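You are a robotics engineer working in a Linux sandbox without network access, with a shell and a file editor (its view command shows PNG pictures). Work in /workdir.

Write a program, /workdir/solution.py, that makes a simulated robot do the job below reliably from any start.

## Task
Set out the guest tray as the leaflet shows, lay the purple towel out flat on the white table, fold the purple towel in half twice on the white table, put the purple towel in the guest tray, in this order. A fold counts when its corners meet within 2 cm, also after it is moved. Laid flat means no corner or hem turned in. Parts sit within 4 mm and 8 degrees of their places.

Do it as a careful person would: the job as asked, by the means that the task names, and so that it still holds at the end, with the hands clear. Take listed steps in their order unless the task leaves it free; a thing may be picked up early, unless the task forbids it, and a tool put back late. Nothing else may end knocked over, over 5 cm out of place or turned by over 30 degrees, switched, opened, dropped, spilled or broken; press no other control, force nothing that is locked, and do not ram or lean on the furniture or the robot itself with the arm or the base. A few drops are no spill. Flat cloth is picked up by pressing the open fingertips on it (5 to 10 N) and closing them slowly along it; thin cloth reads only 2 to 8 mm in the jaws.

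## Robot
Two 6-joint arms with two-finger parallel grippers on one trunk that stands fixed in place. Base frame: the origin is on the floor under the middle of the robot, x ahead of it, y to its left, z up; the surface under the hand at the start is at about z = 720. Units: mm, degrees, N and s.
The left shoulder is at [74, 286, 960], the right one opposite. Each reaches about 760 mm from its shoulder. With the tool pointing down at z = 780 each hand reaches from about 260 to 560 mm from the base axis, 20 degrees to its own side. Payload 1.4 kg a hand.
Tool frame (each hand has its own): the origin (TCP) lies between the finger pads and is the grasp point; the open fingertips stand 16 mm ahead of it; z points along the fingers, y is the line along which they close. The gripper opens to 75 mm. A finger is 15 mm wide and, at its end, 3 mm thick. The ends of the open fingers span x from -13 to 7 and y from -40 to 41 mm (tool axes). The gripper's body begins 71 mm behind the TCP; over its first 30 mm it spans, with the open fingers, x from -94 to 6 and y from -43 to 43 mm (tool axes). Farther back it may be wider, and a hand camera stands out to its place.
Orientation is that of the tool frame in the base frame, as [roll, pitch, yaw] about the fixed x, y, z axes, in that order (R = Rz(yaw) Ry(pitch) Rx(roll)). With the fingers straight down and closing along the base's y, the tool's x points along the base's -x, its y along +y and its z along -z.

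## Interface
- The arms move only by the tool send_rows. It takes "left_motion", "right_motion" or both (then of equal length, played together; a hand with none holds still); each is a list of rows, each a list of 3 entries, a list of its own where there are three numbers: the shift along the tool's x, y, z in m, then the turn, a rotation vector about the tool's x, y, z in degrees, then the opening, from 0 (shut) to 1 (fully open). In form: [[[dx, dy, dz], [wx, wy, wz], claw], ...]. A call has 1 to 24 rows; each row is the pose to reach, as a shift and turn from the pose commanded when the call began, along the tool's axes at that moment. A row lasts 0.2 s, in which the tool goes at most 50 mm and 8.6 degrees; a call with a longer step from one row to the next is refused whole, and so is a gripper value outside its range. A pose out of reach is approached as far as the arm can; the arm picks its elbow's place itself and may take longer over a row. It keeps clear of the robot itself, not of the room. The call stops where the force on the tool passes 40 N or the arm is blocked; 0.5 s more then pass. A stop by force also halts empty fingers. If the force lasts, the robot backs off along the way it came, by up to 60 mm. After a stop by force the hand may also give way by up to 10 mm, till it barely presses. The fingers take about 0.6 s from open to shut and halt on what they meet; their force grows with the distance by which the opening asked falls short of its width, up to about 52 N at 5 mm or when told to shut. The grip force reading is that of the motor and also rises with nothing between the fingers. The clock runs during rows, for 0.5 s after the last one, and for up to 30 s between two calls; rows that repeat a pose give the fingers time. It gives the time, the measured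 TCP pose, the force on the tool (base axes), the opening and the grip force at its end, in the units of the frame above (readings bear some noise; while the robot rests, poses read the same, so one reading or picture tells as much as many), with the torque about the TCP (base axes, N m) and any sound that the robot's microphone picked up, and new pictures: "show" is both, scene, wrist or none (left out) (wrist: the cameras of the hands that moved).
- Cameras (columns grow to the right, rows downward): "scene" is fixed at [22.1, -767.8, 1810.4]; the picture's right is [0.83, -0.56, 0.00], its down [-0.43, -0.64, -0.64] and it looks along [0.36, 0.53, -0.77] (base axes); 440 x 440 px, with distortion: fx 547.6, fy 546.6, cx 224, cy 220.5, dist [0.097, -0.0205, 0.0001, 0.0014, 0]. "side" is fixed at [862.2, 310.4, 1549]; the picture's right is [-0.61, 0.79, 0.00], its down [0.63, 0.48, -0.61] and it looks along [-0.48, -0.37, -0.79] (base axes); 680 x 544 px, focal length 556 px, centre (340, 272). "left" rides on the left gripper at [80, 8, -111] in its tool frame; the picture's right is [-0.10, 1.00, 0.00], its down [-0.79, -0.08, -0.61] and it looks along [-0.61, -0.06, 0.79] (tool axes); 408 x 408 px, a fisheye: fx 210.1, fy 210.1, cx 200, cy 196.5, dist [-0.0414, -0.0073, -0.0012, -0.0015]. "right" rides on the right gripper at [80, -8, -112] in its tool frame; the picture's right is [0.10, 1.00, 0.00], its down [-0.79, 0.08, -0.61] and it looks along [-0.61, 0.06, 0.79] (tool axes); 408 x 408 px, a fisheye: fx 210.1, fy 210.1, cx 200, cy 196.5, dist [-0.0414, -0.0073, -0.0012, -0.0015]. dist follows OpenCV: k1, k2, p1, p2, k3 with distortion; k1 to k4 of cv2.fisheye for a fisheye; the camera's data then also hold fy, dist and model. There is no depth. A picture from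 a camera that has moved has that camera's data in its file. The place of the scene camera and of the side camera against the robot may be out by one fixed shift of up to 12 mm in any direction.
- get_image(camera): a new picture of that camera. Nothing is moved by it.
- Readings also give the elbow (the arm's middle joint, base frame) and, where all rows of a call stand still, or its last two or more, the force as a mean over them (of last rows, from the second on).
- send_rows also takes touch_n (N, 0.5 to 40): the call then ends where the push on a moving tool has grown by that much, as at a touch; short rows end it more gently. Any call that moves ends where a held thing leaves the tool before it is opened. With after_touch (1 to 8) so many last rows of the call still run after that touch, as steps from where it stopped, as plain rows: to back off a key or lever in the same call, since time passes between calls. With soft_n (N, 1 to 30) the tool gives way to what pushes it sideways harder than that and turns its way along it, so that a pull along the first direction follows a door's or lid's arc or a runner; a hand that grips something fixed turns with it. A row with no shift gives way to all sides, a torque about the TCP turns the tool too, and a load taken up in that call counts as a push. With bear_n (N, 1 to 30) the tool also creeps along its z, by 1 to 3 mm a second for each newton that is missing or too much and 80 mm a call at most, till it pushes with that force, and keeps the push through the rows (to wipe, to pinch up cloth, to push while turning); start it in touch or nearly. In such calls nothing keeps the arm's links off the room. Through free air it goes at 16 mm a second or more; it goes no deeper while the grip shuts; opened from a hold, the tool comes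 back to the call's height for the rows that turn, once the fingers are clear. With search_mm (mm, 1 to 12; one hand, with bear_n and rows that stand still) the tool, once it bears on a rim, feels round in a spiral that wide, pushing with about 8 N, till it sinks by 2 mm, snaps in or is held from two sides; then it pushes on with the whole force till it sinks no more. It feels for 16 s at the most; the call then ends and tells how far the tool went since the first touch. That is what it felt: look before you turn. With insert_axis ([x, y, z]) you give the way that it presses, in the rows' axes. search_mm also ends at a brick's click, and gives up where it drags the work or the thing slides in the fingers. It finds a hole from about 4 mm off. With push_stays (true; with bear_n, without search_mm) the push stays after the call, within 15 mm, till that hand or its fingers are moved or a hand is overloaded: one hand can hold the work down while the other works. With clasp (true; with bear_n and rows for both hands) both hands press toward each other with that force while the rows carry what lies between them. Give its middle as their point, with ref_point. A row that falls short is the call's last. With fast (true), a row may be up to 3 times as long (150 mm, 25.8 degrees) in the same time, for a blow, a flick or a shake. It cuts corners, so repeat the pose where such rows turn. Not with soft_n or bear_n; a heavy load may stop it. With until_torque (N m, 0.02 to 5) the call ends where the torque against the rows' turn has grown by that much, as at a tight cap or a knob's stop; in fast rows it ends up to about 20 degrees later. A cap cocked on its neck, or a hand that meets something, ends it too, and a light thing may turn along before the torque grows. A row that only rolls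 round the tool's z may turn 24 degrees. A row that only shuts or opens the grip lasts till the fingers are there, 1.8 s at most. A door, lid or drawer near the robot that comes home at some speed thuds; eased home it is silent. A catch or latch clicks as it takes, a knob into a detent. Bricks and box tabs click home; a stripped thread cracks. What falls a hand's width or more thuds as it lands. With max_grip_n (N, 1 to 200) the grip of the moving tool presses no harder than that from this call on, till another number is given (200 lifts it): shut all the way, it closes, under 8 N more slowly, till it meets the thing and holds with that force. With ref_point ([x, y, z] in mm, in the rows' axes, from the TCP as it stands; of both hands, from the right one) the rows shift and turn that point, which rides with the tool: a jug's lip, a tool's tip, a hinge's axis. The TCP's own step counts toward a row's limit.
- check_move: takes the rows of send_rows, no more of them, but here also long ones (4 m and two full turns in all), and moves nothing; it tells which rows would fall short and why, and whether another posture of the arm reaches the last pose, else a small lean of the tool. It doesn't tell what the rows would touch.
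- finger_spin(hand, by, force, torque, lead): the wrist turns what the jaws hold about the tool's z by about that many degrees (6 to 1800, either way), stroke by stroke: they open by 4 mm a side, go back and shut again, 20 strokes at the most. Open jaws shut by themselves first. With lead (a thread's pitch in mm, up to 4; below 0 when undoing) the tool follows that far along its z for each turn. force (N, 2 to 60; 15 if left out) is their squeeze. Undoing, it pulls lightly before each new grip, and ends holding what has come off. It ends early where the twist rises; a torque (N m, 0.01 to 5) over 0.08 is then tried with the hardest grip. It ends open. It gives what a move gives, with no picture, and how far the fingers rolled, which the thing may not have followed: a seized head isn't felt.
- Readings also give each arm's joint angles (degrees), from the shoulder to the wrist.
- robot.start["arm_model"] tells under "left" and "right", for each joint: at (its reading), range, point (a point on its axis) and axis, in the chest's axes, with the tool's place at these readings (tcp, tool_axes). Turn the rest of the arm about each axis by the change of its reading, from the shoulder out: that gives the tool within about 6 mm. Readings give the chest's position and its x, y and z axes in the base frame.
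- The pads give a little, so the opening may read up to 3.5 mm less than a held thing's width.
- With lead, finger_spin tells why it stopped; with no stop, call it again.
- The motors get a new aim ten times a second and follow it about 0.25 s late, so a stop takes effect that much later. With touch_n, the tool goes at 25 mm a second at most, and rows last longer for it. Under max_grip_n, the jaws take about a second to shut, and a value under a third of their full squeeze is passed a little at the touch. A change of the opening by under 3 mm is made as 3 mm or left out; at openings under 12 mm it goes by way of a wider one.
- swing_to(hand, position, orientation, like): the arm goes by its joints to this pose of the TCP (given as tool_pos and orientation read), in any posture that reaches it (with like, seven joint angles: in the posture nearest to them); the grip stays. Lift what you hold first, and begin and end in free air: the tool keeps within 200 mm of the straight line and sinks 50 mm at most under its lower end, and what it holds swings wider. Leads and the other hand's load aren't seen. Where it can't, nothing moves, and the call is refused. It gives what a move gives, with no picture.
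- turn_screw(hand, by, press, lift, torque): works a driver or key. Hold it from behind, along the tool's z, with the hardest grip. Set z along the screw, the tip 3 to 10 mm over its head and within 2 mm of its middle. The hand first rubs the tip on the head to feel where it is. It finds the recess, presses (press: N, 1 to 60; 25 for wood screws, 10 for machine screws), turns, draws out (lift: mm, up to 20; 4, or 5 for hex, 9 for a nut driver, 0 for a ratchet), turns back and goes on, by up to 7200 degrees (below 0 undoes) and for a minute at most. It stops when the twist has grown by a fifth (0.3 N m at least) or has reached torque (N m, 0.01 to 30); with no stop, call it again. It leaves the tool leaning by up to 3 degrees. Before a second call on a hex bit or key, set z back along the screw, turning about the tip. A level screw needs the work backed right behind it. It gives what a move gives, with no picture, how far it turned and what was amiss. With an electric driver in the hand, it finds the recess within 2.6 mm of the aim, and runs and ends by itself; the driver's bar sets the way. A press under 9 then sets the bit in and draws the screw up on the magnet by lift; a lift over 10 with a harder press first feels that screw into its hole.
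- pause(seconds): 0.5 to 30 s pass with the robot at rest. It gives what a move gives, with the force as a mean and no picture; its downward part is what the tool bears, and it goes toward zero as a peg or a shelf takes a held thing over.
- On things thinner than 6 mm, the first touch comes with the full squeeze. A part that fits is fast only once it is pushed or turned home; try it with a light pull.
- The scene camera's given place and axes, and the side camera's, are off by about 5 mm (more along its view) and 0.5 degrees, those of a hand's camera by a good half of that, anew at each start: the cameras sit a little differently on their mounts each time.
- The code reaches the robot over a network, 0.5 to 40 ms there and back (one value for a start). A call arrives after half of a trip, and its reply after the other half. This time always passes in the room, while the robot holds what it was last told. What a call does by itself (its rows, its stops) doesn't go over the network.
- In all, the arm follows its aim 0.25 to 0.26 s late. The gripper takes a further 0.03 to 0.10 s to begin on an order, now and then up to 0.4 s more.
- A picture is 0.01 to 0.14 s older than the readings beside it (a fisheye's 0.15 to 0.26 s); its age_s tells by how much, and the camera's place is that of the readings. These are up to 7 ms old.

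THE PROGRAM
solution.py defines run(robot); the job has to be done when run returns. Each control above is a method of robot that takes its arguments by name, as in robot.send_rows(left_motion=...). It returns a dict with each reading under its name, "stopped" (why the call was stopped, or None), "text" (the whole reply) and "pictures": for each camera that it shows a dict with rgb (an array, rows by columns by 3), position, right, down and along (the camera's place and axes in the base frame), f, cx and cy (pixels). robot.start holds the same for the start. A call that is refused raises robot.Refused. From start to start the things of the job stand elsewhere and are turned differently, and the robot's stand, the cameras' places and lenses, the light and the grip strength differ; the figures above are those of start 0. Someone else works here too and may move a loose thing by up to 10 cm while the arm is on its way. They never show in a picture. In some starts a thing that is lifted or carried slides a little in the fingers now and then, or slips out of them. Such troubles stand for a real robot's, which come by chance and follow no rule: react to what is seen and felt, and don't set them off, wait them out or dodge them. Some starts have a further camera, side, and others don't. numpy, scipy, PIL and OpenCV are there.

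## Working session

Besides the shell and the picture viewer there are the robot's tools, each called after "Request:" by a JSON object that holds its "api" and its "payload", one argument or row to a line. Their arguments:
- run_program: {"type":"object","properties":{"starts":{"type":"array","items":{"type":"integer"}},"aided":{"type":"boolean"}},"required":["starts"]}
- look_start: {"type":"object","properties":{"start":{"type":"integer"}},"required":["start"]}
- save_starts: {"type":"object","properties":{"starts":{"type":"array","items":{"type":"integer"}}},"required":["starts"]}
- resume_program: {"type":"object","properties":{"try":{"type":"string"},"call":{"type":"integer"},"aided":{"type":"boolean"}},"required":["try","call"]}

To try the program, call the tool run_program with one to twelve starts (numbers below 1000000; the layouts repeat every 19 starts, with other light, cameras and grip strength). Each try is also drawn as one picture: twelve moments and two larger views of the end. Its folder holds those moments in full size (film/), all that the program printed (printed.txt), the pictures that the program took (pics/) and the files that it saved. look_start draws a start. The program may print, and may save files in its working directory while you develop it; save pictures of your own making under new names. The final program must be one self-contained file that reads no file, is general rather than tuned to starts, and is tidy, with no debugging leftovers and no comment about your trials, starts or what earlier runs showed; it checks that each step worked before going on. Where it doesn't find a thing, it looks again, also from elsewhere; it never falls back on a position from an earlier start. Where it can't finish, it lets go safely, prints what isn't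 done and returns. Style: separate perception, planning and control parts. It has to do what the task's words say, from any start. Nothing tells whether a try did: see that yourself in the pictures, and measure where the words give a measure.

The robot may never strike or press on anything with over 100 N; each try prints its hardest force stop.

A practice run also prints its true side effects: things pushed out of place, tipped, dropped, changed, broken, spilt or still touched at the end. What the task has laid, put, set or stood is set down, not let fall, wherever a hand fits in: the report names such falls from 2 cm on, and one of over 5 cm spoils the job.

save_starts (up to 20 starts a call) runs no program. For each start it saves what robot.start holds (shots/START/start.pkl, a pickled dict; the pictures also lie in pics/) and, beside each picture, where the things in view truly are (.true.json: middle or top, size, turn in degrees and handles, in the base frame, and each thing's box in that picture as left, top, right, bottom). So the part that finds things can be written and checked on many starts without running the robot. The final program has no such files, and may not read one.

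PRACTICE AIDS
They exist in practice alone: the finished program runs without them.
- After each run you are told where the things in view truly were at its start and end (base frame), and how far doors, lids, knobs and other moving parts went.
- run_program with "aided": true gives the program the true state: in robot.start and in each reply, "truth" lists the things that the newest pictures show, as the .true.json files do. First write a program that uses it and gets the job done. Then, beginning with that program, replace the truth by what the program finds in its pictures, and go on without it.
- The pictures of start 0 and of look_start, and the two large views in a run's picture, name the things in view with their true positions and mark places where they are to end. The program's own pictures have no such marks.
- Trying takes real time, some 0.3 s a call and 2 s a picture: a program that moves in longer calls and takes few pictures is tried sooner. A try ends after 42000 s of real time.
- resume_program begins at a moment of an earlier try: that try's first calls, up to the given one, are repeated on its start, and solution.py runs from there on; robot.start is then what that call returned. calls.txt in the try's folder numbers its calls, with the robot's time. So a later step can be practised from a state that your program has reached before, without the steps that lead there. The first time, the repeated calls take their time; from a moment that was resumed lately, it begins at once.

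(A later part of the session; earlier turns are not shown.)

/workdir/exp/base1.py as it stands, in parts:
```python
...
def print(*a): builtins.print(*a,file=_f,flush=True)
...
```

Request:
{"api": "run_program", "payload": {
  "starts": [2,3,7,9,16,0,5,15,1,12,17,18],
  "aided": true
}}

```text
start 2: the program ran to its end; ended at 132 s after 113 calls; force stops 0; side effects: none; picture: runs/014_start2/film.png
truly, at the start (base frame, mm): small shampoo bottle middle [415.0, -435.0, 770.0], turned -83.0 degrees; small conditioner bottle middle [488.0, -356.0, 770.0], turned -94.0 degrees; small body wash bottle middle [480.0, -435.0, 770.0], turned -97.0 degrees; small lotion bottle middle [415.0, -365.0, 770.0], turned -97.0 degrees; china soap dish middle [325.0, -373.0, 736.0], turned -88.0 degrees; guest soap middle [240.0, -445.0, 739.0], turned -92.0 degrees; cotton pad jar middle [354.0, -460.0, 756.0], turned -68.0 degrees; wooden jar lid middle [228.0, -370.0, 737.0], turned -88.0 degrees; purple towel middle [569.0, 234.0, 733.0], its own corners [[618.0, 57.0, 727.0], [711.0, 312.0, 723.0], [489.0, 411.0, 725.0], [426.0, 160.0, 723.0]], 54% lying open; white table top [565.0, -310.0, 720.0], turned -90.0 degrees; guest tray top [355.0, -105.0, 734.0], turned -90.0 degrees; bamboo guest tray middle [355.0, -162.0, 741.0], turned -90.0 degrees; green work board middle [345.0, -240.0, 724.0], turned -90.0 degrees
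truly, at the end (base frame, mm): small shampoo bottle middle [415.0, -435.0, 770.0], turned -83.0 degrees; small conditioner bottle middle [488.0, -356.0, 770.0], turned -94.0 degrees; small body wash bottle middle [480.0, -435.0, 770.0], turned -97.0 degrees; small lotion bottle middle [415.0, -365.0, 770.0], turned -97.0 degrees; china soap dish middle [325.0, -373.0, 736.0], turned -88.0 degrees; guest soap middle [240.0, -445.0, 739.0], turned -92.0 degrees; cotton pad jar middle [354.0, -460.0, 756.0], turned -68.0 degrees; wooden jar lid middle [228.0, -370.0, 737.0], turned -88.0 degrees; purple towel middle [435.0, 244.0, 730.0], its own corners [[521.0, 269.0, 760.0], [445.0, 395.0, 723.0], [461.0, 395.0, 723.0], [519.0, 280.0, 767.0]], 41% lying open; white table top [565.0, -310.0, 720.0], turned -90.0 degrees; guest tray top [355.0, -105.0, 734.0], turned -90.0 degrees

start 3: the program ran to its end; ended at 139 s after 119 calls; force stops 0; side effects: none; picture: runs/014_start3/film.png
truly, at the start (base frame, mm): small shampoo bottle middle [415.0, -535.0, 770.0], turned -83.0 degrees; small conditioner bottle middle [472.0, -473.0, 770.0], turned -117.0 degrees; small body wash bottle middle [494.0, -548.0, 770.0], turned 58.0 degrees; small lotion bottle middle [415.0, -465.0, 770.0], turned -97.0 degrees; china soap dish middle [325.0, -473.0, 736.0], turned -88.0 degrees; guest soap middle [240.0, -545.0, 739.0], turned -92.0 degrees; cotton pad jar middle [308.0, -548.0, 756.0], turned 90.0 degrees; wooden jar lid middle [228.0, -470.0, 737.0], turned -88.0 degrees; purple towel middle [564.0, 101.0, 733.0], its own corners [[630.0, -70.0, 727.0], [698.0, 193.0, 723.0], [467.0, 269.0, 725.0], [429.0, 14.0, 723.0]], 54% lying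 open; white table top [565.0, -410.0, 720.0], turned -90.0 degrees; guest tray top [355.0, -205.0, 734.0], turned -90.0 degrees; bamboo guest tray middle [355.0, -262.0, 741.0], turned -90.0 degrees; green work board middle [345.0, -340.0, 724.0], turned -90.0 degrees
truly, at the end (base frame, mm): small shampoo bottle middle [415.0, -535.0, 770.0], turned -83.0 degrees; small conditioner bottle middle [472.0, -473.0, 770.0], turned -117.0 degrees; small body wash bottle middle [494.0, -548.0, 770.0], turned 58.0 degrees; small lotion bottle middle [415.0, -465.0, 770.0], turned -97.0 degrees; china soap dish middle [325.0, -473.0, 736.0], turned -88.0 degrees; guest soap middle [240.0, -545.0, 739.0], turned -92.0 degrees; cotton pad jar middle [308.0, -548.0, 756.0], turned 90.0 degrees; wooden jar lid middle [228.0, -470.0, 737.0], turned -88.0 degrees; purple towel middle [428.0, 206.0, 730.0], its own corners [[538.0, 85.0, 725.0], [485.0, 341.0, 723.0], [493.0, 338.0, 723.0], [502.0, 157.0, 752.0]], 44% lying open; white table top [565.0, -410.0, 720.0], turned -90.0 degrees; guest tray top [355.0, -205.0, 734.0], turned -90.0 degrees

start 7: the program ran to its end; ended at 134 s after 106 calls; force stops 0; side effects: none; picture: runs/014_start7/film.png
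truly, at the start (base frame, mm): small shampoo bottle middle [402.0, -365.0, 770.0], turned -173.0 degrees; small conditioner bottle middle [480.0, -265.0, 770.0], turned -84.0 degrees; small body wash bottle middle [480.0, -335.0, 770.0], turned -97.0 degrees; small lotion bottle middle [415.0, -265.0, 770.0], turned -97.0 degrees; china soap dish middle [325.0, -273.0, 736.0], turned -88.0 degrees; guest soap middle [240.0, -345.0, 739.0], turned -92.0 degrees; cotton pad jar middle [337.0, -353.0, 756.0], turned -90.0 degrees; wooden jar lid middle [228.0, -270.0, 737.0], turned -88.0 degrees; purple towel middle [464.0, 329.0, 733.0], its own corners [[498.0, 149.0, 727.0], [612.0, 396.0, 723.0], [398.0, 512.0, 725.0], [316.0, 268.0, 723.0]], 54% lying open; white table top [565.0, -210.0, 720.0], turned -90.0 degrees; guest tray top [355.0, -5.0, 734.0], turned -90.0 degrees; bamboo guest tray middle [355.0, -62.0, 741.0], turned -90.0 degrees; green work board middle [345.0, -140.0, 724.0], turned -90.0 degrees
truly, at the end (base frame, mm): small shampoo bottle middle [402.0, -365.0, 770.0], turned -173.0 degrees; small conditioner bottle middle [480.0, -265.0, 770.0], turned -84.0 degrees; small body wash bottle middle [480.0, -335.0, 770.0], turned -97.0 degrees; small lotion bottle middle [415.0, -265.0, 770.0], turned -97.0 degrees; china soap dish middle [325.0, -273.0, 736.0], turned -88.0 degrees; guest soap middle [240.0, -345.0, 739.0], turned -92.0 degrees; cotton pad jar middle [337.0, -353.0, 756.0], turned -90.0 degrees; wooden jar lid middle [228.0, -270.0, 737.0], turned -88.0 degrees; purple towel middle [409.0, 328.0, 728.0], its own corners [[538.0, 250.0, 725.0], [467.0, 478.0, 723.0], [475.0, 477.0, 723.0], [514.0, 279.0, 755.0]], 48%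 lying open; white table top [565.0, -210.0, 720.0], turned -90.0 degrees; guest tray top [355.0, -5.0, 734.0], turned -90.0 degrees; bamboo guest tray middle [355.0, -62.0, 741.0], turned -90.0 degrees
failed, see out.txt

start 9: the program ran to its end; ended at 113 s after 91 calls; force stops 0; side effects: none; picture: runs/014_start9/film.png
truly, at the start (base frame, mm): small shampoo bottle middle [515.0, -335.0, 770.0], turned -83.0 degrees; small conditioner bottle middle [580.0, -265.0, 770.0], turned -84.0 degrees; small body wash bottle middle [580.0, -335.0, 770.0], turned -97.0 degrees; small lotion bottle middle [515.0, -265.0, 770.0], turned -97.0 degrees; china soap dish middle [425.0, -273.0, 736.0], turned -88.0 degrees; guest soap middle [367.0, -366.0, 739.0], turned 102.0 degrees; cotton pad jar middle [437.0, -353.0, 756.0], turned -90.0 degrees; wooden jar lid middle [328.0, -270.0, 737.0], turned -88.0 degrees; purple towel middle [586.0, 359.0, 733.0], its own corners [[662.0, 192.0, 727.0], [714.0, 458.0, 723.0], [479.0, 522.0, 725.0], [456.0, 265.0, 723.0]], 54% lying open; guest tray top [455.0, -5.0, 734.0], turned -90.0 degrees; bamboo guest tray middle [455.0, -62.0, 741.0], turned -90.0 degrees; green work board middle [445.0, -140.0, 724.0], turned -90.0 degrees
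truly, at the end (base frame, mm): small shampoo bottle middle [515.0, -335.0, 770.0], turned -83.0 degrees; small conditioner bottle middle [580.0, -265.0, 770.0], turned -84.0 degrees; small body wash bottle middle [580.0, -335.0, 770.0], turned -97.0 degrees; small lotion bottle middle [515.0, -265.0, 770.0], turned -97.0 degrees; china soap dish middle [425.0, -273.0, 736.0], turned -88.0 degrees; guest soap middle [367.0, -366.0, 739.0], turned 102.0 degrees; cotton pad jar middle [437.0, -353.0, 756.0], turned -90.0 degrees; wooden jar lid middle [328.0, -270.0, 737.0], turned -88.0 degrees; purple towel middle [421.0, 312.0, 728.0], its own corners [[547.0, 197.0, 728.0], [475.0, 458.0, 723.0], [489.0, 458.0, 723.0], [448.0, 330.0, 734.0]], 47% lying open; guest tray top [455.0, -5.0, 734.0], turned -90.0 degrees; bamboo guest tray middle [455.0, -62.0, 741.0], turned -90.0 degrees
failed, see out.txt

start 16: the program ran to its end; ended at 133 s after 112 calls; force stops 0; side effects: none; picture: runs/014_start16/film.png
truly, at the start (base frame, mm): small shampoo bottle middle [415.0, -335.0, 770.0], turned -83.0 degrees; small conditioner bottle middle [494.0, -282.0, 770.0], turned -4.0 degrees; small body wash bottle middle [480.0, -335.0, 770.0], turned -97.0 degrees; small lotion bottle middle [415.0, -265.0, 770.0], turned -97.0 degrees; china soap dish middle [325.0, -273.0, 736.0], turned -88.0 degrees; guest soap middle [240.0, -345.0, 739.0], turned -92.0 degrees; cotton pad jar middle [337.0, -353.0, 756.0], turned -90.0 degrees; wooden jar lid middle [228.0, -270.0, 737.0], turned -88.0 degrees; purple towel middle [537.0, 313.0, 733.0], its own corners [[638.0, 160.0, 727.0], [647.0, 431.0, 723.0], [405.0, 456.0, 725.0], [424.0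, 199.0, 723.0]], 55% lying open; white table top [565.0, -210.0, 720.0], turned -90.0 degrees; guest tray top [355.0, -5.0, 734.0], turned -90.0 degrees; bamboo guest tray middle [355.0, -62.0, 741.0], turned -90.0 degrees; green work board middle [345.0, -140.0, 724.0], turned -90.0 degrees
truly, at the end (base frame, mm): small shampoo bottle middle [415.0, -335.0, 770.0], turned -83.0 degrees; small conditioner bottle middle [494.0, -282.0, 770.0], turned -4.0 degrees; small body wash bottle middle [480.0, -335.0, 770.0], turned -97.0 degrees; small lotion bottle middle [415.0, -265.0, 770.0], turned -97.0 degrees; china soap dish middle [325.0, -273.0, 736.0], turned -88.0 degrees; guest soap middle [240.0, -345.0, 739.0], turned -92.0 degrees; cotton pad jar middle [337.0, -353.0, 756.0], turned -90.0 degrees; wooden jar lid middle [228.0, -270.0, 737.0], turned -88.0 degrees; purple towel middle [425.0, 303.0, 730.0], its own corners [[467.0, 317.0, 753.0], [465.0, 443.0, 723.0], [483.0, 449.0, 723.0], [456.0, 340.0, 747.0]], 41% lying open; white table top [565.0, -210.0, 720.0], turned -90.0 degrees; guest tray top [355.0, -5.0, 734.0], turned -90.0 degrees; bamboo guest tray middle [355.0, -62.0, 741.0], turned -90.0 degrees; green work board middle [345.0, -140.0, 724.0], turned -90.0 degrees; guest tray leaflet middle [700.0, -156.0, 853.0], turned -93.0 degrees

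start 0: the program ran to its end; ended at 105 s after 83 calls; force stops 0; side effects: none; picture: runs/014_start0/film.png
truly, at the start (base frame, mm): small shampoo bottle middle [465.0, -385.0, 770.0], turned -83.0 degrees; small conditioner bottle middle [530.0, -315.0, 770.0], turned -84.0 degrees; small body wash bottle middle [530.0, -385.0, 770.0], turned -97.0 degrees; small lotion bottle middle [465.0, -315.0, 770.0], turned -97.0 degrees; china soap dish middle [375.0, -323.0, 736.0], turned -88.0 degrees; guest soap middle [290.0, -395.0, 739.0], turned -92.0 degrees; cotton pad jar middle [387.0, -403.0, 756.0], turned -90.0 degrees; wooden jar lid middle [278.0, -320.0, 737.0], turned -88.0 degrees; purple towel middle [584.0, 277.0, 733.0], its own corners [[713.0, 147.0, 727.0], [669.0, 414.0, 723.0], [427.0, 391.0, 725.0], [495.0, 143.0, 723.0]], 53% lying open; white table top [615.0, -260.0, 720.0], turned -90.0 degrees; guest tray top [405.0, -55.0, 734.0], turned -90.0 degrees; green work board middle [395.0, -190.0, 724.0], turned -90.0 degrees; bamboo guest tray middle [405.0, -112.0, 741.0], turned -90.0 degrees; guest tray leaflet middle [755.0, -262.0, 853.0], turned -97.0 degrees
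truly, at the end (base frame, mm): small shampoo bottle middle [465.0, -385.0, 770.0], turned -83.0 degrees; small conditioner bottle middle [530.0, -315.0, 770.0], turned -84.0 degrees; small body wash bottle middle [530.0, -385.0, 770.0], turned -97.0 degrees; small lotion bottle middle [465.0, -315.0, 770.0], turned -97.0 degrees; china soap dish middle [375.0, -323.0, 736.0], turned -88.0 degrees; guest soap middle [290.0, -395.0, 739.0], turned -92.0 degrees; cotton pad jar middle [387.0, -403.0, 756.0], turned -90.0 degrees; wooden jar lid middle [278.0, -320.0, 737.0], turned -88.0 degrees; purple towel middle [420.0, 221.0, 727.0], its own corners [[511.0, 83.0, 723.0], [511.0, 357.0, 723.0], [528.0, 350.0, 725.0], [524.0, 90.0, 738.0]], 52% lying open; white table top [615.0, -260.0, 720.0], turned -90.0 degrees; guest tray top [405.0, -55.0, 734.0], turned -90.0 degrees; bamboo guest tray middle [405.0, -112.0, 741.0], turned -90.0 degrees; green work board middle [395.0, -190.0, 724.0], turned -90.0 degrees
failed, see out.txt

start 5: the program ran to its end; ended at 129 s after 111 calls; force stops 0; side effects: none; picture: runs/014_start5/film.png
truly, at the start (base frame, mm): small shampoo bottle middle [412.0, -472.0, 770.0], turned -106.0 degrees; small conditioner bottle middle [480.0, -415.0, 770.0], turned -84.0 degrees; small body wash bottle middle [480.0, -485.0, 770.0], turned -97.0 degrees; small lotion bottle middle [415.0, -415.0, 770.0], turned -97.0 degrees; china soap dish middle [325.0, -423.0, 736.0], turned -88.0 degrees; guest soap middle [240.0, -495.0, 739.0], turned -92.0 degrees; cotton pad jar middle [337.0, -503.0, 756.0], turned -90.0 degrees; wooden jar lid middle [228.0, -420.0, 737.0], turned -88.0 degrees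; purple towel middle [529.0, 171.0, 733.0], its own corners [[549.0, -11.0, 727.0], [681.0, 226.0, 723.0], [477.0, 358.0, 725.0], [376.0, 121.0, 723.0]], 54% lying open; white table top [565.0, -360.0, 720.0], turned -90.0 degrees; guest tray top [355.0, -155.0, 734.0], turned -90.0 degrees; green work board middle [345.0, -290.0, 724.0], turned -90.0 degrees; bamboo guest tray middle [355.0, -212.0, 741.0], turned -90.0 degrees; guest tray leaflet middle [673.0, -268.0, 853.0], turned -99.0 degrees
truly, at the end (base frame, mm): small shampoo bottle middle [412.0, -472.0, 770.0], turned -106.0 degrees; small conditioner bottle middle [480.0, -415.0, 770.0], turned -84.0 degrees; small body wash bottle middle [480.0, -485.0, 770.0], turned -97.0 degrees; small lotion bottle middle [415.0, -415.0, 770.0], turned -97.0 degrees; china soap dish middle [325.0, -423.0, 736.0], turned -88.0 degrees; guest soap middle [240.0, -495.0, 739.0], turned -92.0 degrees; cotton pad jar middle [337.0, -503.0, 756.0], turned -90.0 degrees; wooden jar lid middle [228.0, -420.0, 737.0], turned -88.0 degrees; purple towel middle [438.0, 224.0, 731.0], its own corners [[479.0, 248.0, 767.0], [481.0, 367.0, 723.0], [493.0, 369.0, 726.0], [449.0, 279.0, 746.0]], 39% lying open; white table top [565.0, -360.0, 720.0], turned -90.0 degrees; guest tray top [355.0, -155.0, 734.0], turned -90.0 degrees

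start 15: the program ran to its end; ended at 188 s after 154 calls; force stops 0; side effects: none; picture: runs/014_start15/film.png
truly, at the start (base frame, mm): small shampoo bottle middle [465.0, -485.0, 770.0], turned -83.0 degrees; small conditioner bottle middle [536.0, -403.0, 770.0], turned 105.0 degrees; small body wash bottle middle [531.0, -505.0, 770.0], turned 138.0 degrees; small lotion bottle middle [448.0, -434.0, 770.0], turned -6.0 degrees; china soap dish middle [375.0, -423.0, 736.0], turned -88.0 degrees; guest soap middle [290.0, -495.0, 739.0], turned -92.0 degrees; cotton pad jar middle [387.0, -503.0, 756.0], turned -90.0 degrees; wooden jar lid middle [278.0, -420.0, 737.0], turned -88.0 degrees; purple towel middle [588.0, 177.0, 733.0], its own corners [[658.0, 8.0, 727.0], [719.0, 272.0, 723.0], [486.0, 343.0, 725.0], [455.0, 87.0, 723.0]], 54% lying open; white table top [615.0, -360.0, 720.0], turned -90.0 degrees; guest tray top [405.0, -155.0, 734.0], turned -90.0 degrees; bamboo guest tray middle [405.0, -212.0, 741.0], turned -90.0 degrees; green work board middle [395.0, -290.0, 724.0], turned -90.0 degrees
truly, at the end (base frame, mm): small shampoo bottle middle [465.0, -485.0, 770.0], turned -83.0 degrees; small conditioner bottle middle [536.0, -403.0, 770.0], turned 105.0 degrees; small body wash bottle middle [531.0, -505.0, 770.0], turned 138.0 degrees; small lotion bottle middle [448.0, -434.0, 770.0], turned -6.0 degrees; china soap dish middle [375.0, -423.0, 736.0], turned -88.0 degrees; guest soap middle [290.0, -495.0, 739.0], turned -92.0 degrees; cotton pad jar middle [387.0, -503.0, 756.0], turned -90.0 degrees; wooden jar lid middle [278.0, -420.0, 737.0], turned -88.0 degrees; purple towel middle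 [382.0, -36.0, 740.0], its own corners [[563.0, -25.0, 723.0], [373.0, 161.0, 723.0], [458.0, -4.0, 728.0], [438.0, -120.0, 744.0]], 51% lying open; white table top [615.0, -360.0, 720.0], turned -90.0 degrees; guest tray top [405.0, -155.0, 734.0], turned -90.0 degrees; bamboo guest tray middle [405.0, -212.0, 741.0], turned -90.0 degrees; green work board middle [395.0, -290.0, 724.0], turned -90.0 degrees; guest tray leaflet middle [736.0, -355.0, 853.0], turned -75.0 degrees

start 1: the program ran to its end; ended at 139 s after 109 calls; force stops 0; side effects: none; picture: runs/014_start1/film.png
truly, at the start (base frame, mm): small shampoo bottle middle [420.0, -409.0, 770.0], turned 45.0 degrees; small conditioner bottle middle [495.0, -301.0, 770.0], turned 177.0 degrees; small body wash bottle middle [480.0, -385.0, 770.0], turned -97.0 degrees; small lotion bottle middle [396.0, -299.0, 770.0], turned -4.0 degrees; china soap dish middle [325.0, -323.0, 736.0], turned -88.0 degrees; guest soap middle [240.0, -395.0, 739.0], turned -92.0 degrees; cotton pad jar middle [337.0, -403.0, 756.0], turned -90.0 degrees; wooden jar lid middle [228.0, -320.0, 737.0], turned -88.0 degrees; purple towel middle [547.0, 276.0, 733.0], its own corners [[581.0, 96.0, 727.0], [695.0, 342.0, 723.0], [482.0, 459.0, 725.0], [399.0, 215.0, 723.0]], 54% lying open; white table top [565.0, -260.0, 720.0], turned -90.0 degrees; guest tray top [355.0, -55.0, 734.0], turned -90.0 degrees; bamboo guest tray middle [355.0, -112.0, 741.0], turned -90.0 degrees; green work board middle [345.0, -190.0, 724.0], turned -90.0 degrees; guest tray leaflet middle [648.0, -135.0, 853.0], turned -89.0 degrees
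truly, at the end (base frame, mm): small shampoo bottle middle [420.0, -409.0, 770.0], turned 45.0 degrees; small conditioner bottle middle [495.0, -301.0, 770.0], turned 177.0 degrees; small body wash bottle middle [480.0, -385.0, 770.0], turned -97.0 degrees; small lotion bottle middle [396.0, -299.0, 770.0], turned -4.0 degrees; china soap dish middle [325.0, -323.0, 736.0], turned -88.0 degrees; guest soap middle [240.0, -395.0, 739.0], turned -92.0 degrees; cotton pad jar middle [337.0, -403.0, 756.0], turned -90.0 degrees; wooden jar lid middle [228.0, -320.0, 737.0], turned -88.0 degrees; purple towel middle [383.0, 54.0, 749.0], its own corners [[462.0, 70.0, 796.0], [422.0, 79.0, 723.0], [440.0, 118.0, 723.0], [365.0, 92.0, 781.0]], 30% lying open; white table top [565.0, -260.0, 720.0], turned -90.0 degrees; guest tray top [355.0, -55.0, 734.0], turned -90.0 degrees; bamboo guest tray middle [355.0, -112.0, 741.0], turned -90.0 degrees; green work board middle [345.0, -190.0, 724.0], turned -90.0 degrees; guest tray leaflet middle [648.0, -135.0, 853.0], turned -89.0 degrees

start 12: the program ran to its end; ended at 167 s after 127 calls; force stops 2, the hardest at 44 N; side effects: gt towel is still touched; picture: runs/014_start12/film.png
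truly, at the start (base frame, mm): small shampoo bottle middle [407.0, -429.0, 770.0], turned -24.0 degrees; small conditioner bottle middle [475.0, -351.0, 770.0], turned 54.0 degrees; small body wash bottle middle [480.0, -435.0, 770.0], turned -97.0 degrees; small lotion bottle middle [415.0, -365.0, 770.0], turned -97.0 degrees; china soap dish middle [325.0, -373.0, 736.0], turned -88.0 degrees; guest soap middle [240.0, -445.0, 739.0], turned -92.0 degrees; cotton pad jar middle [337.0, -453.0, 756.0], turned -90.0 degrees; wooden jar lid middle [228.0, -370.0, 737.0], turned -88.0 degrees; purple towel middle [529.0, 217.0, 733.0], its own corners [[585.0, 42.0, 727.0], [668.0, 300.0, 723.0], [442.0, 391.0, 725.0], [389.0, 138.0, 723.0]], 54% lying open; white table top [565.0, -310.0, 720.0], turned -90.0 degrees; guest tray top [355.0, -105.0, 734.0], turned -90.0 degrees; bamboo guest tray middle [355.0, -162.0, 741.0], turned -90.0 degrees; green work board middle [345.0, -240.0, 724.0], turned -90.0 degrees
truly, at the end (base frame, mm): small shampoo bottle middle [407.0, -429.0, 770.0], turned -24.0 degrees; small conditioner bottle middle [475.0, -351.0, 770.0], turned 54.0 degrees; small body wash bottle middle [480.0, -435.0, 770.0], turned -97.0 degrees; small lotion bottle middle [415.0, -365.0, 770.0], turned -97.0 degrees; china soap dish middle [325.0, -373.0, 736.0], turned -88.0 degrees; guest soap middle [240.0, -445.0, 739.0], turned -92.0 degrees; cotton pad jar middle [337.0, -453.0, 756.0], turned -90.0 degrees; wooden jar lid middle [228.0, -370.0, 737.0], turned -88.0 degrees; purple towel middle [412.0, 166.0, 726.0], its own corners [[543.0, 90.0, 739.0], [511.0, 317.0, 723.0], [441.0, 303.0, 731.0], [507.0, 40.0, 739.0]], 56% lying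 open; white table top [565.0, -310.0, 720.0], turned -90.0 degrees; guest tray top [355.0, -105.0, 734.0], turned -90.0 degrees; bamboo guest tray middle [355.0, -162.0, 741.0], turned -90.0 degrees; green work board middle [345.0, -240.0, 724.0], turned -90.0 degrees
failed, see out.txt

start 17: the program ran to its end; ended at 143 s after 111 calls; force stops 1, the hardest at 52 N; side effects: none; picture: runs/014_start17/film.png
truly, at the start (base frame, mm): small shampoo bottle middle [415.0, -485.0, 770.0], turned -83.0 degrees; small conditioner bottle middle [480.0, -415.0, 770.0], turned -84.0 degrees; small body wash bottle middle [461.0, -468.0, 770.0], turned 93.0 degrees; small lotion bottle middle [415.0, -415.0, 770.0], turned -97.0 degrees; china soap dish middle [325.0, -423.0, 736.0], turned -88.0 degrees; guest soap middle [262.0, -506.0, 739.0], turned 169.0 degrees; cotton pad jar middle [337.0, -503.0, 756.0], turned -90.0 degrees; wooden jar lid middle [228.0, -420.0, 737.0], turned -88.0 degrees; purple towel middle [559.0, 180.0, 733.0], its own corners [[576.0, -3.0, 727.0], [712.0, 232.0, 723.0], [511.0, 368.0, 725.0], [406.0, 132.0, 723.0]], 54% lying open; white table top [565.0, -360.0, 720.0], turned -90.0 degrees; guest tray top [355.0, -155.0, 734.0], turned -90.0 degrees; green work board middle [345.0, -290.0, 724.0], turned -90.0 degrees; bamboo guest tray middle [355.0, -212.0, 741.0], turned -90.0 degrees; guest tray leaflet middle [698.0, -356.0, 853.0], turned -74.0 degrees
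truly, at the end (base frame, mm): small shampoo bottle middle [415.0, -485.0, 770.0], turned -83.0 degrees; small conditioner bottle middle [480.0, -415.0, 770.0], turned -84.0 degrees; small body wash bottle middle [461.0, -468.0, 770.0], turned 93.0 degrees; small lotion bottle middle [415.0, -415.0, 770.0], turned -97.0 degrees; china soap dish middle [325.0, -423.0, 736.0], turned -88.0 degrees; guest soap middle [262.0, -506.0, 739.0], turned 169.0 degrees; cotton pad jar middle [337.0, -503.0, 756.0], turned -90.0 degrees; wooden jar lid middle [228.0, -420.0, 737.0], turned -88.0 degrees; purple towel middle [368.0, -93.0, 754.0], its own corners [[288.0, -183.0, 745.0], [387.0, -11.0, 753.0], [323.0, -27.0, 769.0], [280.0, -142.0, 771.0]], 26% lying open; white table top [565.0, -360.0, 720.0], turned -90.0 degrees; guest tray top [355.0, -155.0, 734.0], turned -90.0 degrees; bamboo guest tray middle [355.0, -212.0, 741.0], turned -90.0 degrees; green work board middle [345.0, -290.0, 724.0], turned -90.0 degrees; guest tray leaflet middle [698.0, -356.0, 853.0], turned -74.0 degrees

start 18: the program ran to its end; ended at 113 s after 90 calls; force stops 0; side effects: none; picture: runs/014_start18/film.png
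truly, at the start (base frame, mm): small shampoo bottle middle [428.0, -343.0, 770.0], turned 45.0 degrees; small conditioner bottle middle [480.0, -265.0, 770.0], turned -84.0 degrees; small body wash bottle middle [491.0, -368.0, 770.0], turned 47.0 degrees; small lotion bottle middle [415.0, -265.0, 770.0], turned -97.0 degrees; china soap dish middle [325.0, -273.0, 736.0], turned -88.0 degrees; guest soap middle [272.0, -354.0, 739.0], turned -6.0 degrees; cotton pad jar middle [337.0, -353.0, 756.0], turned -90.0 degrees; wooden jar lid middle [228.0, -270.0, 737.0], turned -88.0 degrees; purple towel middle [481.0, 336.0, 733.0], its own corners [[573.0, 177.0, 727.0], [598.0, 447.0, 723.0], [358.0, 486.0, 725.0], [362.0, 228.0, 723.0]], 53% lying open; white table top [565.0, -210.0, 720.0], turned -90.0 degrees; guest tray top [355.0, -5.0, 734.0], turned -90.0 degrees; bamboo guest tray middle [355.0, -62.0, 741.0], turned -90.0 degrees; green work board middle [345.0, -140.0, 724.0], turned -90.0 degrees; guest tray leaflet middle [646.0, -248.0, 853.0], turned -88.0 degrees
truly, at the end (base frame, mm): small shampoo bottle middle [428.0, -343.0, 770.0], turned 45.0 degrees; small conditioner bottle middle [480.0, -265.0, 770.0], turned -84.0 degrees; small body wash bottle middle [491.0, -368.0, 770.0], turned 47.0 degrees; small lotion bottle middle [415.0, -265.0, 770.0], turned -97.0 degrees; china soap dish middle [325.0, -273.0, 736.0], turned -88.0 degrees; guest soap middle [272.0, -354.0, 739.0], turned -6.0 degrees; cotton pad jar middle [337.0, -353.0, 756.0], turned -90.0 degrees; wooden jar lid middle [228.0, -270.0, 737.0], turned -88.0 degrees; purple towel middle [404.0, 253.0, 726.0], its own corners [[498.0, 117.0, 723.0], [489.0, 391.0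, 723.0], [514.0, 383.0, 724.0], [502.0, 116.0, 739.0]], 51% lying open; white table top [565.0, -210.0, 720.0], turned -90.0 degrees; guest tray top [355.0, -5.0, 734.0], turned -90.0 degrees; bamboo guest tray middle [355.0, -62.0, 741.0], turned -90.0 degrees; green work board middle [345.0, -140.0, 724.0], turned -90.0 degrees; guest tray leaflet middle [646.0, -248.0, 853.0], turned -88.0 degrees
failed, see out.txt
```

```bash
cd /workdir; cut -c1-190 runs/014_start2/out.txt; grep -h CRASH runs/014_*/out.txt | sed 's/.*in fold_/fold_/' | cut -c1-250
```

```text
#16 t=24 w=77 taught
variant (40, 44, 1, 4) yb 0.6999999999999886
#21 t=30 w=95 survey [[661,51],[759,314],[527,408],[464,158]] [225,251] [258,280] TRUE [[618,57,727],[711,312,723],[489,411,725],[426,160,723]] 0.54
#23 t=34 w=113 pressed [505,279,717] [-1,0,6] |
#24 t=37 w=161 drawn [517,278] [262,190] [301,186,721] [2,2,9] z 717
#30 t=44 w=194 survey [[686,49],[720,332],[266,315],[294,45]] [392,453] [272,285] TRUE [[642,58,727],[675,328,723],[257,313,725],[284,37,723]] 0.96
#32 t=48 w=212 pressed [295,110,721] [0,2,8] |
#34 t=50 w=234 drawn [305,103] [271,102] [289,100,722] [2,2,7] z 722
#40 t=56 w=265 survey [[692,51],[709,335],[257,305],[287,31]] [406,453] [276,284] TRUE [[648,60,726],[665,331,723],[248,300,725],[278,24,723]] 0.98
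#40 t=56 w=265 TOWEL FLAT [[648, 60, 726], [665, 331, 723], [248, 300, 725], [278, 24, 723]] sides [271 418 277 371] top 746.0 open 0.98
#43 t=63 w=286 corner [288,31] [286,27] TRUE [[648,60,726],[665,331,723],[248,300,725],[278,24,723]] 0.98
#44 t=63 w=287 corner [258,305] [250,307] TRUE [[648,60,726],[665,331,723],[248,300,725],[278,24,723]] 0.98
#46 t=66 w=303 pressed [292,42,719] [-3,-3,9] | [254,288,722] [-4,2,16] |
#49 t=70 w=355 pinched [312,45,718] [-2,-2,9] 4.6 | [278,289,722] [-2,0,6] 4.0 |
#52 t=74 w=410 goal [500,54] [504,51]
#53 t=74 w=412 goal [498,331] [513,319] TRUE [[502,43,727],[510,311,723],[252,313,943],[249,57,932]] 0.64
#55 t=78 w=457 goal [504,51] None
#56 t=78 w=459 goal [513,319] [508,312] TRUE [[502,43,727],[510,311,723],[432,306,802],[416,69,792]] 0.51
#56 t=78 w=459 short right loop -3.7 stripe 7.9 tip 82 23 786 w 4.6
#56 t=78 w=459 short left loop 22.2 stripe 24.9 tip 77 14 785 w 3.7
#58 t=79 w=476 goal [504,51] None
#59 t=79 w=478 goal [508,312] [508,311] TRUE [[502,43,727],[510,311,723],[452,301,799],[424,67,788]] 0.51
#59 t=79 w=478 short right loop -4.5 stripe 1.4 tip 74 21 781 w 4.6
#59 t=79 w=478 short left loop 1.2 stripe 8.4 tip 56 18 782 w 3.7
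#61 t=80 w=495 goal [504,51] None
#62 t=80 w=497 goal [508,311] [508,309] TRUE [[502,43,727],[510,311,723],[460,299,799],[424,65,787]] 0.49
#62 t=80 w=497 short right loop -4.8 stripe 0.2 tip 74 20 781 w 4.6
#62 t=80 w=497 short left loop 1.1 stripe 0.0 tip 49 18 782 w 3.7
#64 t=82 w=520 goal [504,51] None
#65 t=82 w=522 goal [508,309] [508,308] TRUE [[502,43,727],[510,311,723],[484,297,758],[448,65,750]] 0.49
#65 t=82 w=522 short right loop -6.8 stripe -2.0 tip 52 19 743 w 4.6
#65 t=82 w=522 short left loop -10.4 stripe -8.7 tip 26 19 739 w 3.7
#70 t=92 w=561 survey [[498,48],[512,304],[308,333],[296,48]] [202,205] [285,257] TRUE [[502,43,725],[510,311,723],[523,302,723],[499,48,741]] 0.5
#70 t=92 w=561 TOWEL FOLD1 [[502, 43, 725], [510, 311, 723], [523, 302, 723], [499, 48, 741]] sides [268  15 255  17] top 741.0 open 0.5
   #72 t=97.1  ['right hand out of reach, approached as far as the arm can:row 8 (row 8: the arm would meet the other arm; short by 21.0 mm and 3']
#73 t=97 w=576 corner [296,49] [312,52] TRUE [[502,43,725],[510,311,723],[523,302,723],[499,48,741]] 0.5
#74 t=97 w=577 corner [498,48] [497,41] TRUE [[502,43,725],[510,311,723],[523,302,723],[499,48,741]] 0.5
   #75 t=98.0  ['right hand out of reach, approached as far as the arm can:row 1 (row 1: the arm would meet the other arm; short by 12.0 mm and 0']
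   #77 t=100.4  ['right hand out of reach, approached as far as the arm can:row 2 (row 2: the arm would meet the other arm; short by 7.0 mm and 1.']
#77 t=100 w=600 pressed [353,60,752] [-12,-10,24] | [503,70,719] [5,6,2] |
   #78 t=101.4  ['left hand out of reach, approached as far as the arm can:row 2 (row 2: the arm would meet the other arm; short by 8.0 mm and 1.', 'right hand out of reach, approached as fa
   #79 t=102.2  ['right hand out of reach, approached as far as the arm can:row 1 (row 1: the arm would meet the other arm; short by 14.0 mm and 2']
#80 t=104 w=658 pinched [347,67,757] [-13,-14,24] 12.1 | [492,88,714] [10,12,16] 8.2 |
   #81 t=105.5  ['right hand out of reach, approached as far as the arm can:row 2 (row 2: the arm would meet the other arm; short by 4.0 mm and 1.']
   #82 t=106.4  ['right hand out of reach, approached as far as the arm can:row 1 (row 1: the arm would meet the other arm; short by 14.0 mm and 0']
#83 t=106 w=688 goal [323,242] None
#84 t=106 w=691 goal [520,262] [514,295] TRUE [[505,94,730],[507,319,723],[521,312,723],[506,94,742]] 0.49
   #85 t=108.3  ['left hand out of reach, approached as far as the arm can:row 6 (row 6: the arm would meet the other arm; short by 9.0 mm and 2.', 'right hand out of reach, approached as fa
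#86 t=108 w=721 goal [323,242] None
#87 t=108 w=723 goal [514,295] None TRUE [[512,151,765],[500,333,723],[514,327,723],[514,151,777]] 0.44
#87 t=108 w=723 short right loop None stripe None tip 170 21 813 w 10.6
#87 t=108 w=723 short left loop 56.1 stripe None tip 148 37 767 w 7.1
#89 t=110 w=752 goal [323,242] None
#90 t=110 w=754 goal [514,295] None TRUE [[513,260,747],[447,394,723],[463,394,723],[514,260,759]] 0.41
#90 t=110 w=754 short right loop None stripe None tip 64 53 769 w 10.6
#90 t=110 w=754 short left loop None stripe None tip 31 37 731 w 7.1
   #93 t=115.6  ['right hand out of reach, approached as far as the arm can:row 4 (row 4: the arm would meet the other arm; short by 30.0 mm and 3']
   #94 t=116.4  ['left hand out of reach, approached as far as the arm can:row 1 (row 1: the arm would meet the other arm; short by 34.0 mm and 6']
#95 t=116 w=816 survey [[532,248],[459,390],[268,288],[457,82]] [182,217] [279,159] TRUE [[521,269,760],[445,395,723],[461,395,723],[519,280,767]] 0.41
#95 t=116 w=816 TOWEL FOLD2 [[521, 269, 760], [445, 395, 723], [461, 395, 723], [519, 280, 767]] sides [151  16 136  13] top 769.0 open 0.41
   #96 t=117.8  ['left hand out of reach, approached as far as the arm can:row 1 (row 1: the arm would meet the other arm; short by 4.0 mm and 7.']
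   #97 t=119.0  ['left hand out of reach, approached as far as the arm can:row 1 (row 1: the arm would meet the other arm; short by 14.0 mm and 7']
   #98 t=119.8  ['left hand out of reach, approached as far as the arm can:row 1 (row 1: the arm would meet the other arm; short by 17.0 mm and 7']
#98 t=120 w=827 pressed [472,285,854] [2,9,-10] |
   #99 t=120.6  ['left hand out of reach, approached as far as the arm can:row 1 (row 1: the arm would meet the other arm; short by 17.0 mm and 7']
   #100 t=121.4  ['left hand out of reach, approached as far as the arm can:row 1 (row 1: the arm would meet the other arm; short by 17.0 mm and 7']
#101 t=124 w=840 pinched [468,283,848] [0,9,-7] 0.0 |
   #102 t=124.7  ['left hand out of reach, approached as far as the arm can:row 2 (row 2: the arm would meet the other arm; short by 5.0 mm and 0.']
   #103 t=125.5  ['left hand out of reach, approached as far as the arm can:row 1 (row 1: the arm would meet the other arm; short by 29.0 mm and 1']
#104 t=126 w=848 over [479,283,857] 0.0 TRUE [[521,269,760],[445,395,723],[461,395,723],[519,280,767]] 0.41
   #106 t=126.4  ['left hand out of reach, approached as far as the arm can:row 1 (row 1: the arm would meet the other arm; short by 19.0 mm and 5']
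#107 t=126 w=855 down [479,283,857] 0.0 [0,9,-11] TRUE [[521,269,760],[445,395,723],[461,395,723],[519,280,767]] 0.41
   #108 t=127.3  ['left hand out of reach, approached as far as the arm can:row 1 (row 1: the arm would meet the other arm; short by 25.0 mm and 7']
#109 t=130 w=865 opened [505,280,866] 66.0 [-6,4,-11]
   #111 t=131.4  ['left hand out of reach, approached as far as the arm can:row 1 (row 1: joint 4 at its end (1 is at the shoulder); short by 10.0']
#112 t=131 w=874 TOWEL END [[521, 269, 760], [445, 395, 723], [461, 395, 723], [519, 280, 767]] sides [151  16 136  13] top 769.0 open 0.41
fold_again line 1234, in fold line 1210, in take_edge <run_path>.Trouble: the towel's edge isn't in the fingers 
fold_again line 1234, in fold line 1210, in take_edge <run_path>.Trouble: the towel's edge isn't in the fingers 
fold_again line 1234, in fold line 1210, in take_edge <run_path>.Trouble: the towel's edge isn't in the fingers 
CRASH line 1012, in move line 940, in move line 997, in aims_for line 1009, in _joints_for <run_path>.Trouble: the right hand can't reach [318. 347. 870.] 
CRASH line 1012, in move line 940, in move line 997, in aims_for line 1009, in _joints_for <run_path>.Trouble: the right hand can't reach [363. 351. 911.] 
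```

```bash
cd /workdir && for k in 2 3 7 9 16 0 5 15 1 12 17 18; do echo "== $k $(grep variant runs/014_start$k/out.txt | cut -c9-26) pulls $(grep -c drawn runs/014_start$k/out.txt)"; grep -E "TOWEL (FLAT|FOLD1)" runs/014_start$k/out.txt | sed 's/, /,/g' | cut -c1-150; done
```

```text
== 2 (40, 44, 1, 4) yb  pulls 2
#40 t=56 w=265 TOWEL FLAT [[648,60,726],[665,331,723],[248,300,725],[278,24,723]] sides [271 418 277 371] top 746.0 open 0.98
#70 t=92 w=561 TOWEL FOLD1 [[502,43,725],[510,311,723],[523,302,723],[499,48,741]] sides [268  15 255  17] top 741.0 open 0.5
== 3 (40, 44, 1, 0) yb  pulls 3
#48 t=66 w=300 TOWEL FLAT [[686,20,727],[685,288,723],[271,302,725],[275,25,723]] sides [268 414 277 411] top 729.0 open 1.0
#77 t=102 w=576 TOWEL FOLD1 [[498,39,724],[498,311,723],[505,306,723],[512,42,742]] sides [272   8 264  23] top 742.0 open 0.52
== 7 (40, 44, -1, 4) yb pulls 4
#58 t=78 w=375 TOWEL FLAT [[669,156,727],[670,423,723],[261,423,725],[256,147,723]] sides [267 409 276 413] top 728.0 open 0.99
#84 t=112 w=635 TOWEL FOLD1 [[508,157,725],[500,426,723],[507,424,724],[506,153,740]] sides [269   7 271  15] top 741.0 open 0.51
== 9 (40, 44, 1, 4) yb  pulls 2
#40 t=56 w=238 TOWEL FLAT [[677,191,727],[658,455,723],[248,413,725],[271,139,723]] sides [264 412 274 409] top 728.0 open 0.99
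#69 t=91 w=532 TOWEL FOLD1 [[501,160,726],[493,429,723],[489,423,755],[469,165,732]] sides [269  32 259  32] top 756.0 open 0.48
== 16 (32, 44, 1, 0) yb  pulls 2
#41 t=56 w=254 TOWEL FLAT [[693,161,727],[681,430,723],[266,416,725],[282,144,723]] sides [269 415 272 411] top 727.0 open 1.0
#70 t=91 w=531 TOWEL FOLD1 [[501,140,724],[485,412,723],[504,411,723],[508,152,739]] sides [272  19 259  20] top 744.0 open 0.52
== 0 (32, 44, 1, 4) yb  pulls 2
#39 t=53 w=219 TOWEL FLAT [[695,136,727],[664,400,723],[252,350,725],[285,79,723]] sides [265 415 273 413] top 728.0 open 1.0
#71 t=92 w=528 TOWEL FOLD1 [[511,83,723],[511,357,723],[528,350,725],[524,90,738]] sides [274  18 260  21] top 741.0 open 0.52
== 5 (32, 36, -1, 0) yb pulls 2
#40 t=56 w=267 TOWEL FLAT [[689,36,727],[693,304,723],[283,326,725],[275,50,723]] sides [268 410 276 414] top 727.0 open 1.0
#69 t=92 w=545 TOWEL FOLD1 [[509,46,725],[506,319,723],[517,315,725],[517,46,740]] sides [273  11 269  17] top 740.0 open 0.53
== 15 (32, 36, 1, 4) yb  pulls 7
#85 t=109 w=514 TOWEL FLAT [[690,11,727],[715,281,723],[298,319,725],[278,43,723]] sides [271 418 276 413] top 727.0 open 1.0
#113 t=144 w=801 TOWEL FOLD1 [[501,47,723],[506,318,723],[515,318,729],[514,48,739]] sides [271  10 270  20] top 739.0 open 0.53
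== 1 (40, 36, 1, 0) yb  pulls 2
#40 t=57 w=265 TOWEL FLAT [[630,97,727],[628,364,723],[220,338,725],[234,61,723]] sides [267 408 277 397] top 731.0 open 0.99
#69 t=92 w=542 TOWEL FOLD1 [[504,103,726],[510,373,723],[515,367,723],[497,106,739]] sides [270   7 262  15] top 739.0 open 0.5
== 12 (40, 36, -1, 4) yb pulls 7
#92 t=119 w=611 TOWEL FLAT [[664,43,726],[660,314,723],[248,304,725],[264,30,723]] sides [271 412 274 400] top 728.0 open 1.0
#117 t=154 w=851 TOWEL FOLD1 [[551,60,726],[502,329,723],[433,307,731],[500,39,729]] sides [273  72 276  55] top 748.0 open 0.58
== 17 (26, 44, 1, 4) yb  pulls 2
#40 t=55 w=245 TOWEL FLAT [[687,51,727],[690,320,723],[275,331,725],[273,56,723]] sides [269 415 275 414] top 727.0 open 1.0
#69 t=90 w=490 TOWEL FOLD1 [[501,36,723],[498,307,723],[516,308,728],[509,42,739]] sides [271  18 266  18] top 739.0 open 0.52
== 18 (26, 40, 1, 0) yb  pulls 3
#50 t=66 w=309 TOWEL FLAT [[697,162,727],[667,435,723],[261,405,725],[287,133,723]] sides [274 407 273 411] top 729.0 open 0.99
#79 t=101 w=585 TOWEL FOLD1 [[498,117,723],[489,391,723],[514,383,724],[503,116,739]] sides [274  26 267  16] top 739.0 open 0.51
```

```bash
cd /workdir && cat > t23.py <<'E'
import re,sys,numpy as np
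run=sys.argv[1]
import glob
for f in sorted(glob.glob(f'runs/{run}_start*/out.txt')):
    out=[]
    for l in open(f):
        if 'TOWEL FLAT' in l: break
        m=re.search(r'survey (\[\[.*?\]\]).*TRUE (\[\[.*?\]\]) ([\d.]+)',l)
        if m: out.append((np.array(eval(m[1]))-np.array(eval(m[2]))[:,:2],m[3]))
    print(f.split('start')[1][:-8],*[str(o.tolist()).replace(' ','')+s for o,s in (out[0],out[-1])])
E
python t23.py 014; grep -E "survey|drawn|pressed" runs/014_start15/out.txt | head -24 | cut -c1-170
```

```text
0 [[-7,13],[-4,0],[6,1],[4,8]]0.53 [[-1,6],[0,2],[7,3],[7,9]]1.0
1 [[44,-4],[55,6],[41,4],[39,-1]]0.54 [[38,-5],[39,6],[5,2],[6,9]]0.99
12 [[57,-13],[64,2],[47,-3],[46,-8]]0.54 [[9,2],[8,-1],[-25,10],[-25,18]]1.0
15 [[-22,14],[-16,-1],[0,-3],[1,7]]0.54 [[0,1],[-1,-3],[10,1],[9,3]]1.0
16 [[-2,8],[1,-2],[8,-3],[6,4]]0.55 [[-3,3],[0,-2],[5,3],[6,7]]1.0
17 [[-6,9],[-3,-2],[5,-5],[7,0]]0.54 [[-1,5],[-2,0],[8,2],[10,7]]1.0
18 [[-17,15],[-18,-4],[5,1],[-7,5]]0.53 [[7,2],[7,3],[2,0],[3,6]]0.99
2 [[43,-6],[48,2],[38,-3],[38,-2]]0.54 [[44,-9],[44,4],[9,5],[9,7]]0.98
3 [[-2,13],[-5,0],[5,1],[8,7]]0.54 [[-3,8],[-4,1],[5,1],[5,7]]1.0
5 [[36,-5],[25,8],[32,-1],[32,-3]]0.54 [[34,-7],[35,5],[3,-10],[11,11]]1.0
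7 [[3,11],[-2,-2],[6,-1],[7,3]]0.54 [[-3,3],[0,-1],[6,5],[6,8]]0.99
9 [[2,3],[2,-3],[8,-5],[8,0]]0.54 [[0,0],[2,-2],[7,2],[8,5]]0.99
#19 t=27 w=85 survey [[636,22],[703,271],[486,340],[456,94]] [193,228] [248,258] TRUE [[658,8,727],[719,272,723],[486,343,725],[455,87,723]] 0.54
#21 t=30 w=101 pressed [483,219,719] [-3,1,8] |
#23 t=34 w=144 drawn [493,215] [262,190] [290,183,720] [0,0,4] z 720
#29 t=40 w=169 survey [[661,16],[713,276],[306,312],[312,43]] [350,408] [269,265] TRUE [[662,9,727],[714,276,723],[296,309,725],[301,35,723]] 0.96
#31 t=44 w=185 pressed [326,182,719] [-2,2,6] |
#32 t=46 w=202 drawn [332,179] [262,190] [290,184,719] [2,-1,7] z 719
#38 t=52 w=229 survey [[661,30],[665,291],[272,313],[269,41]] [393,394] [272,261] TRUE [[668,21,727],[672,290,723],[262,312,725],[258,35,723]] 1.0
#40 t=56 w=245 pressed [635,82,723] [-3,2,8] |
#42 t=58 w=266 drawn [638,81] [670,80] [678,76,729] [0,-1,4] z 711
#48 t=64 w=296 survey [[709,17],[701,285],[304,297],[305,28]] [405,398] [269,267] TRUE [[710,14,727],[703,287,723],[293,296,725],[295,23,723]] 1.0
#50 t=67 w=309 pressed [325,243,719] [-2,0,5] |
#51 t=68 w=317 drawn [329,243] [302,244] [317,241,720] [2,0,3] z 719
#57 t=74 w=344 survey [[701,24],[694,287],[291,297],[304,24]] [397,402] [274,264] TRUE [[706,17,727],[699,288,723],[282,295,725],[295,19,723]] 1.0
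#59 t=78 w=364 pressed [312,88,720] [0,2,4] |
#60 t=79 w=374 drawn [319,82] [292,82] [303,79,720] [2,1,5] z 720
#66 t=85 w=401 survey [[691,29],[683,287],[286,289],[298,14]] [393,397] [275,258] TRUE [[702,19,727],[695,288,723],[276,285,725],[287,7,723]] 1.0
#68 t=89 w=416 pressed [308,156,719] [-2,1,5] |
#69 t=91 w=429 drawn [315,153] [262,190] [284,180,720] [1,-1,5] z 719
#75 t=97 w=454 survey [[662,29],[663,289],[268,314],[265,38]] [397,396] [276,260] TRUE [[671,19,727],[672,289,723],[259,310,725],[255,31,723]] 1.0
#77 t=100 w=471 pressed [641,240,722] [-4,1,10] |
#79 t=102 w=490 drawn [644,239] [674,238] [667,238,714] [-4,1,1] z 721
#85 t=109 w=514 survey [[690,12],[714,278],[308,320],[287,46]] [405,409] [275,267] TRUE [[690,11,727],[715,281,723],[298,319,725],[278,43,723]] 1.0
#91 t=119 w=551 pressed [293,64,722] [-3,-1,10] | [304,301,717] [-1,0,6] |
#113 t=144 w=801 survey [[512,50],[515,314],[302,339],[308,53]] [204,215] [286,264] TRUE [[501,47,723],[506,318,723],[515,318,729],[514,48,739]] 0.53
```

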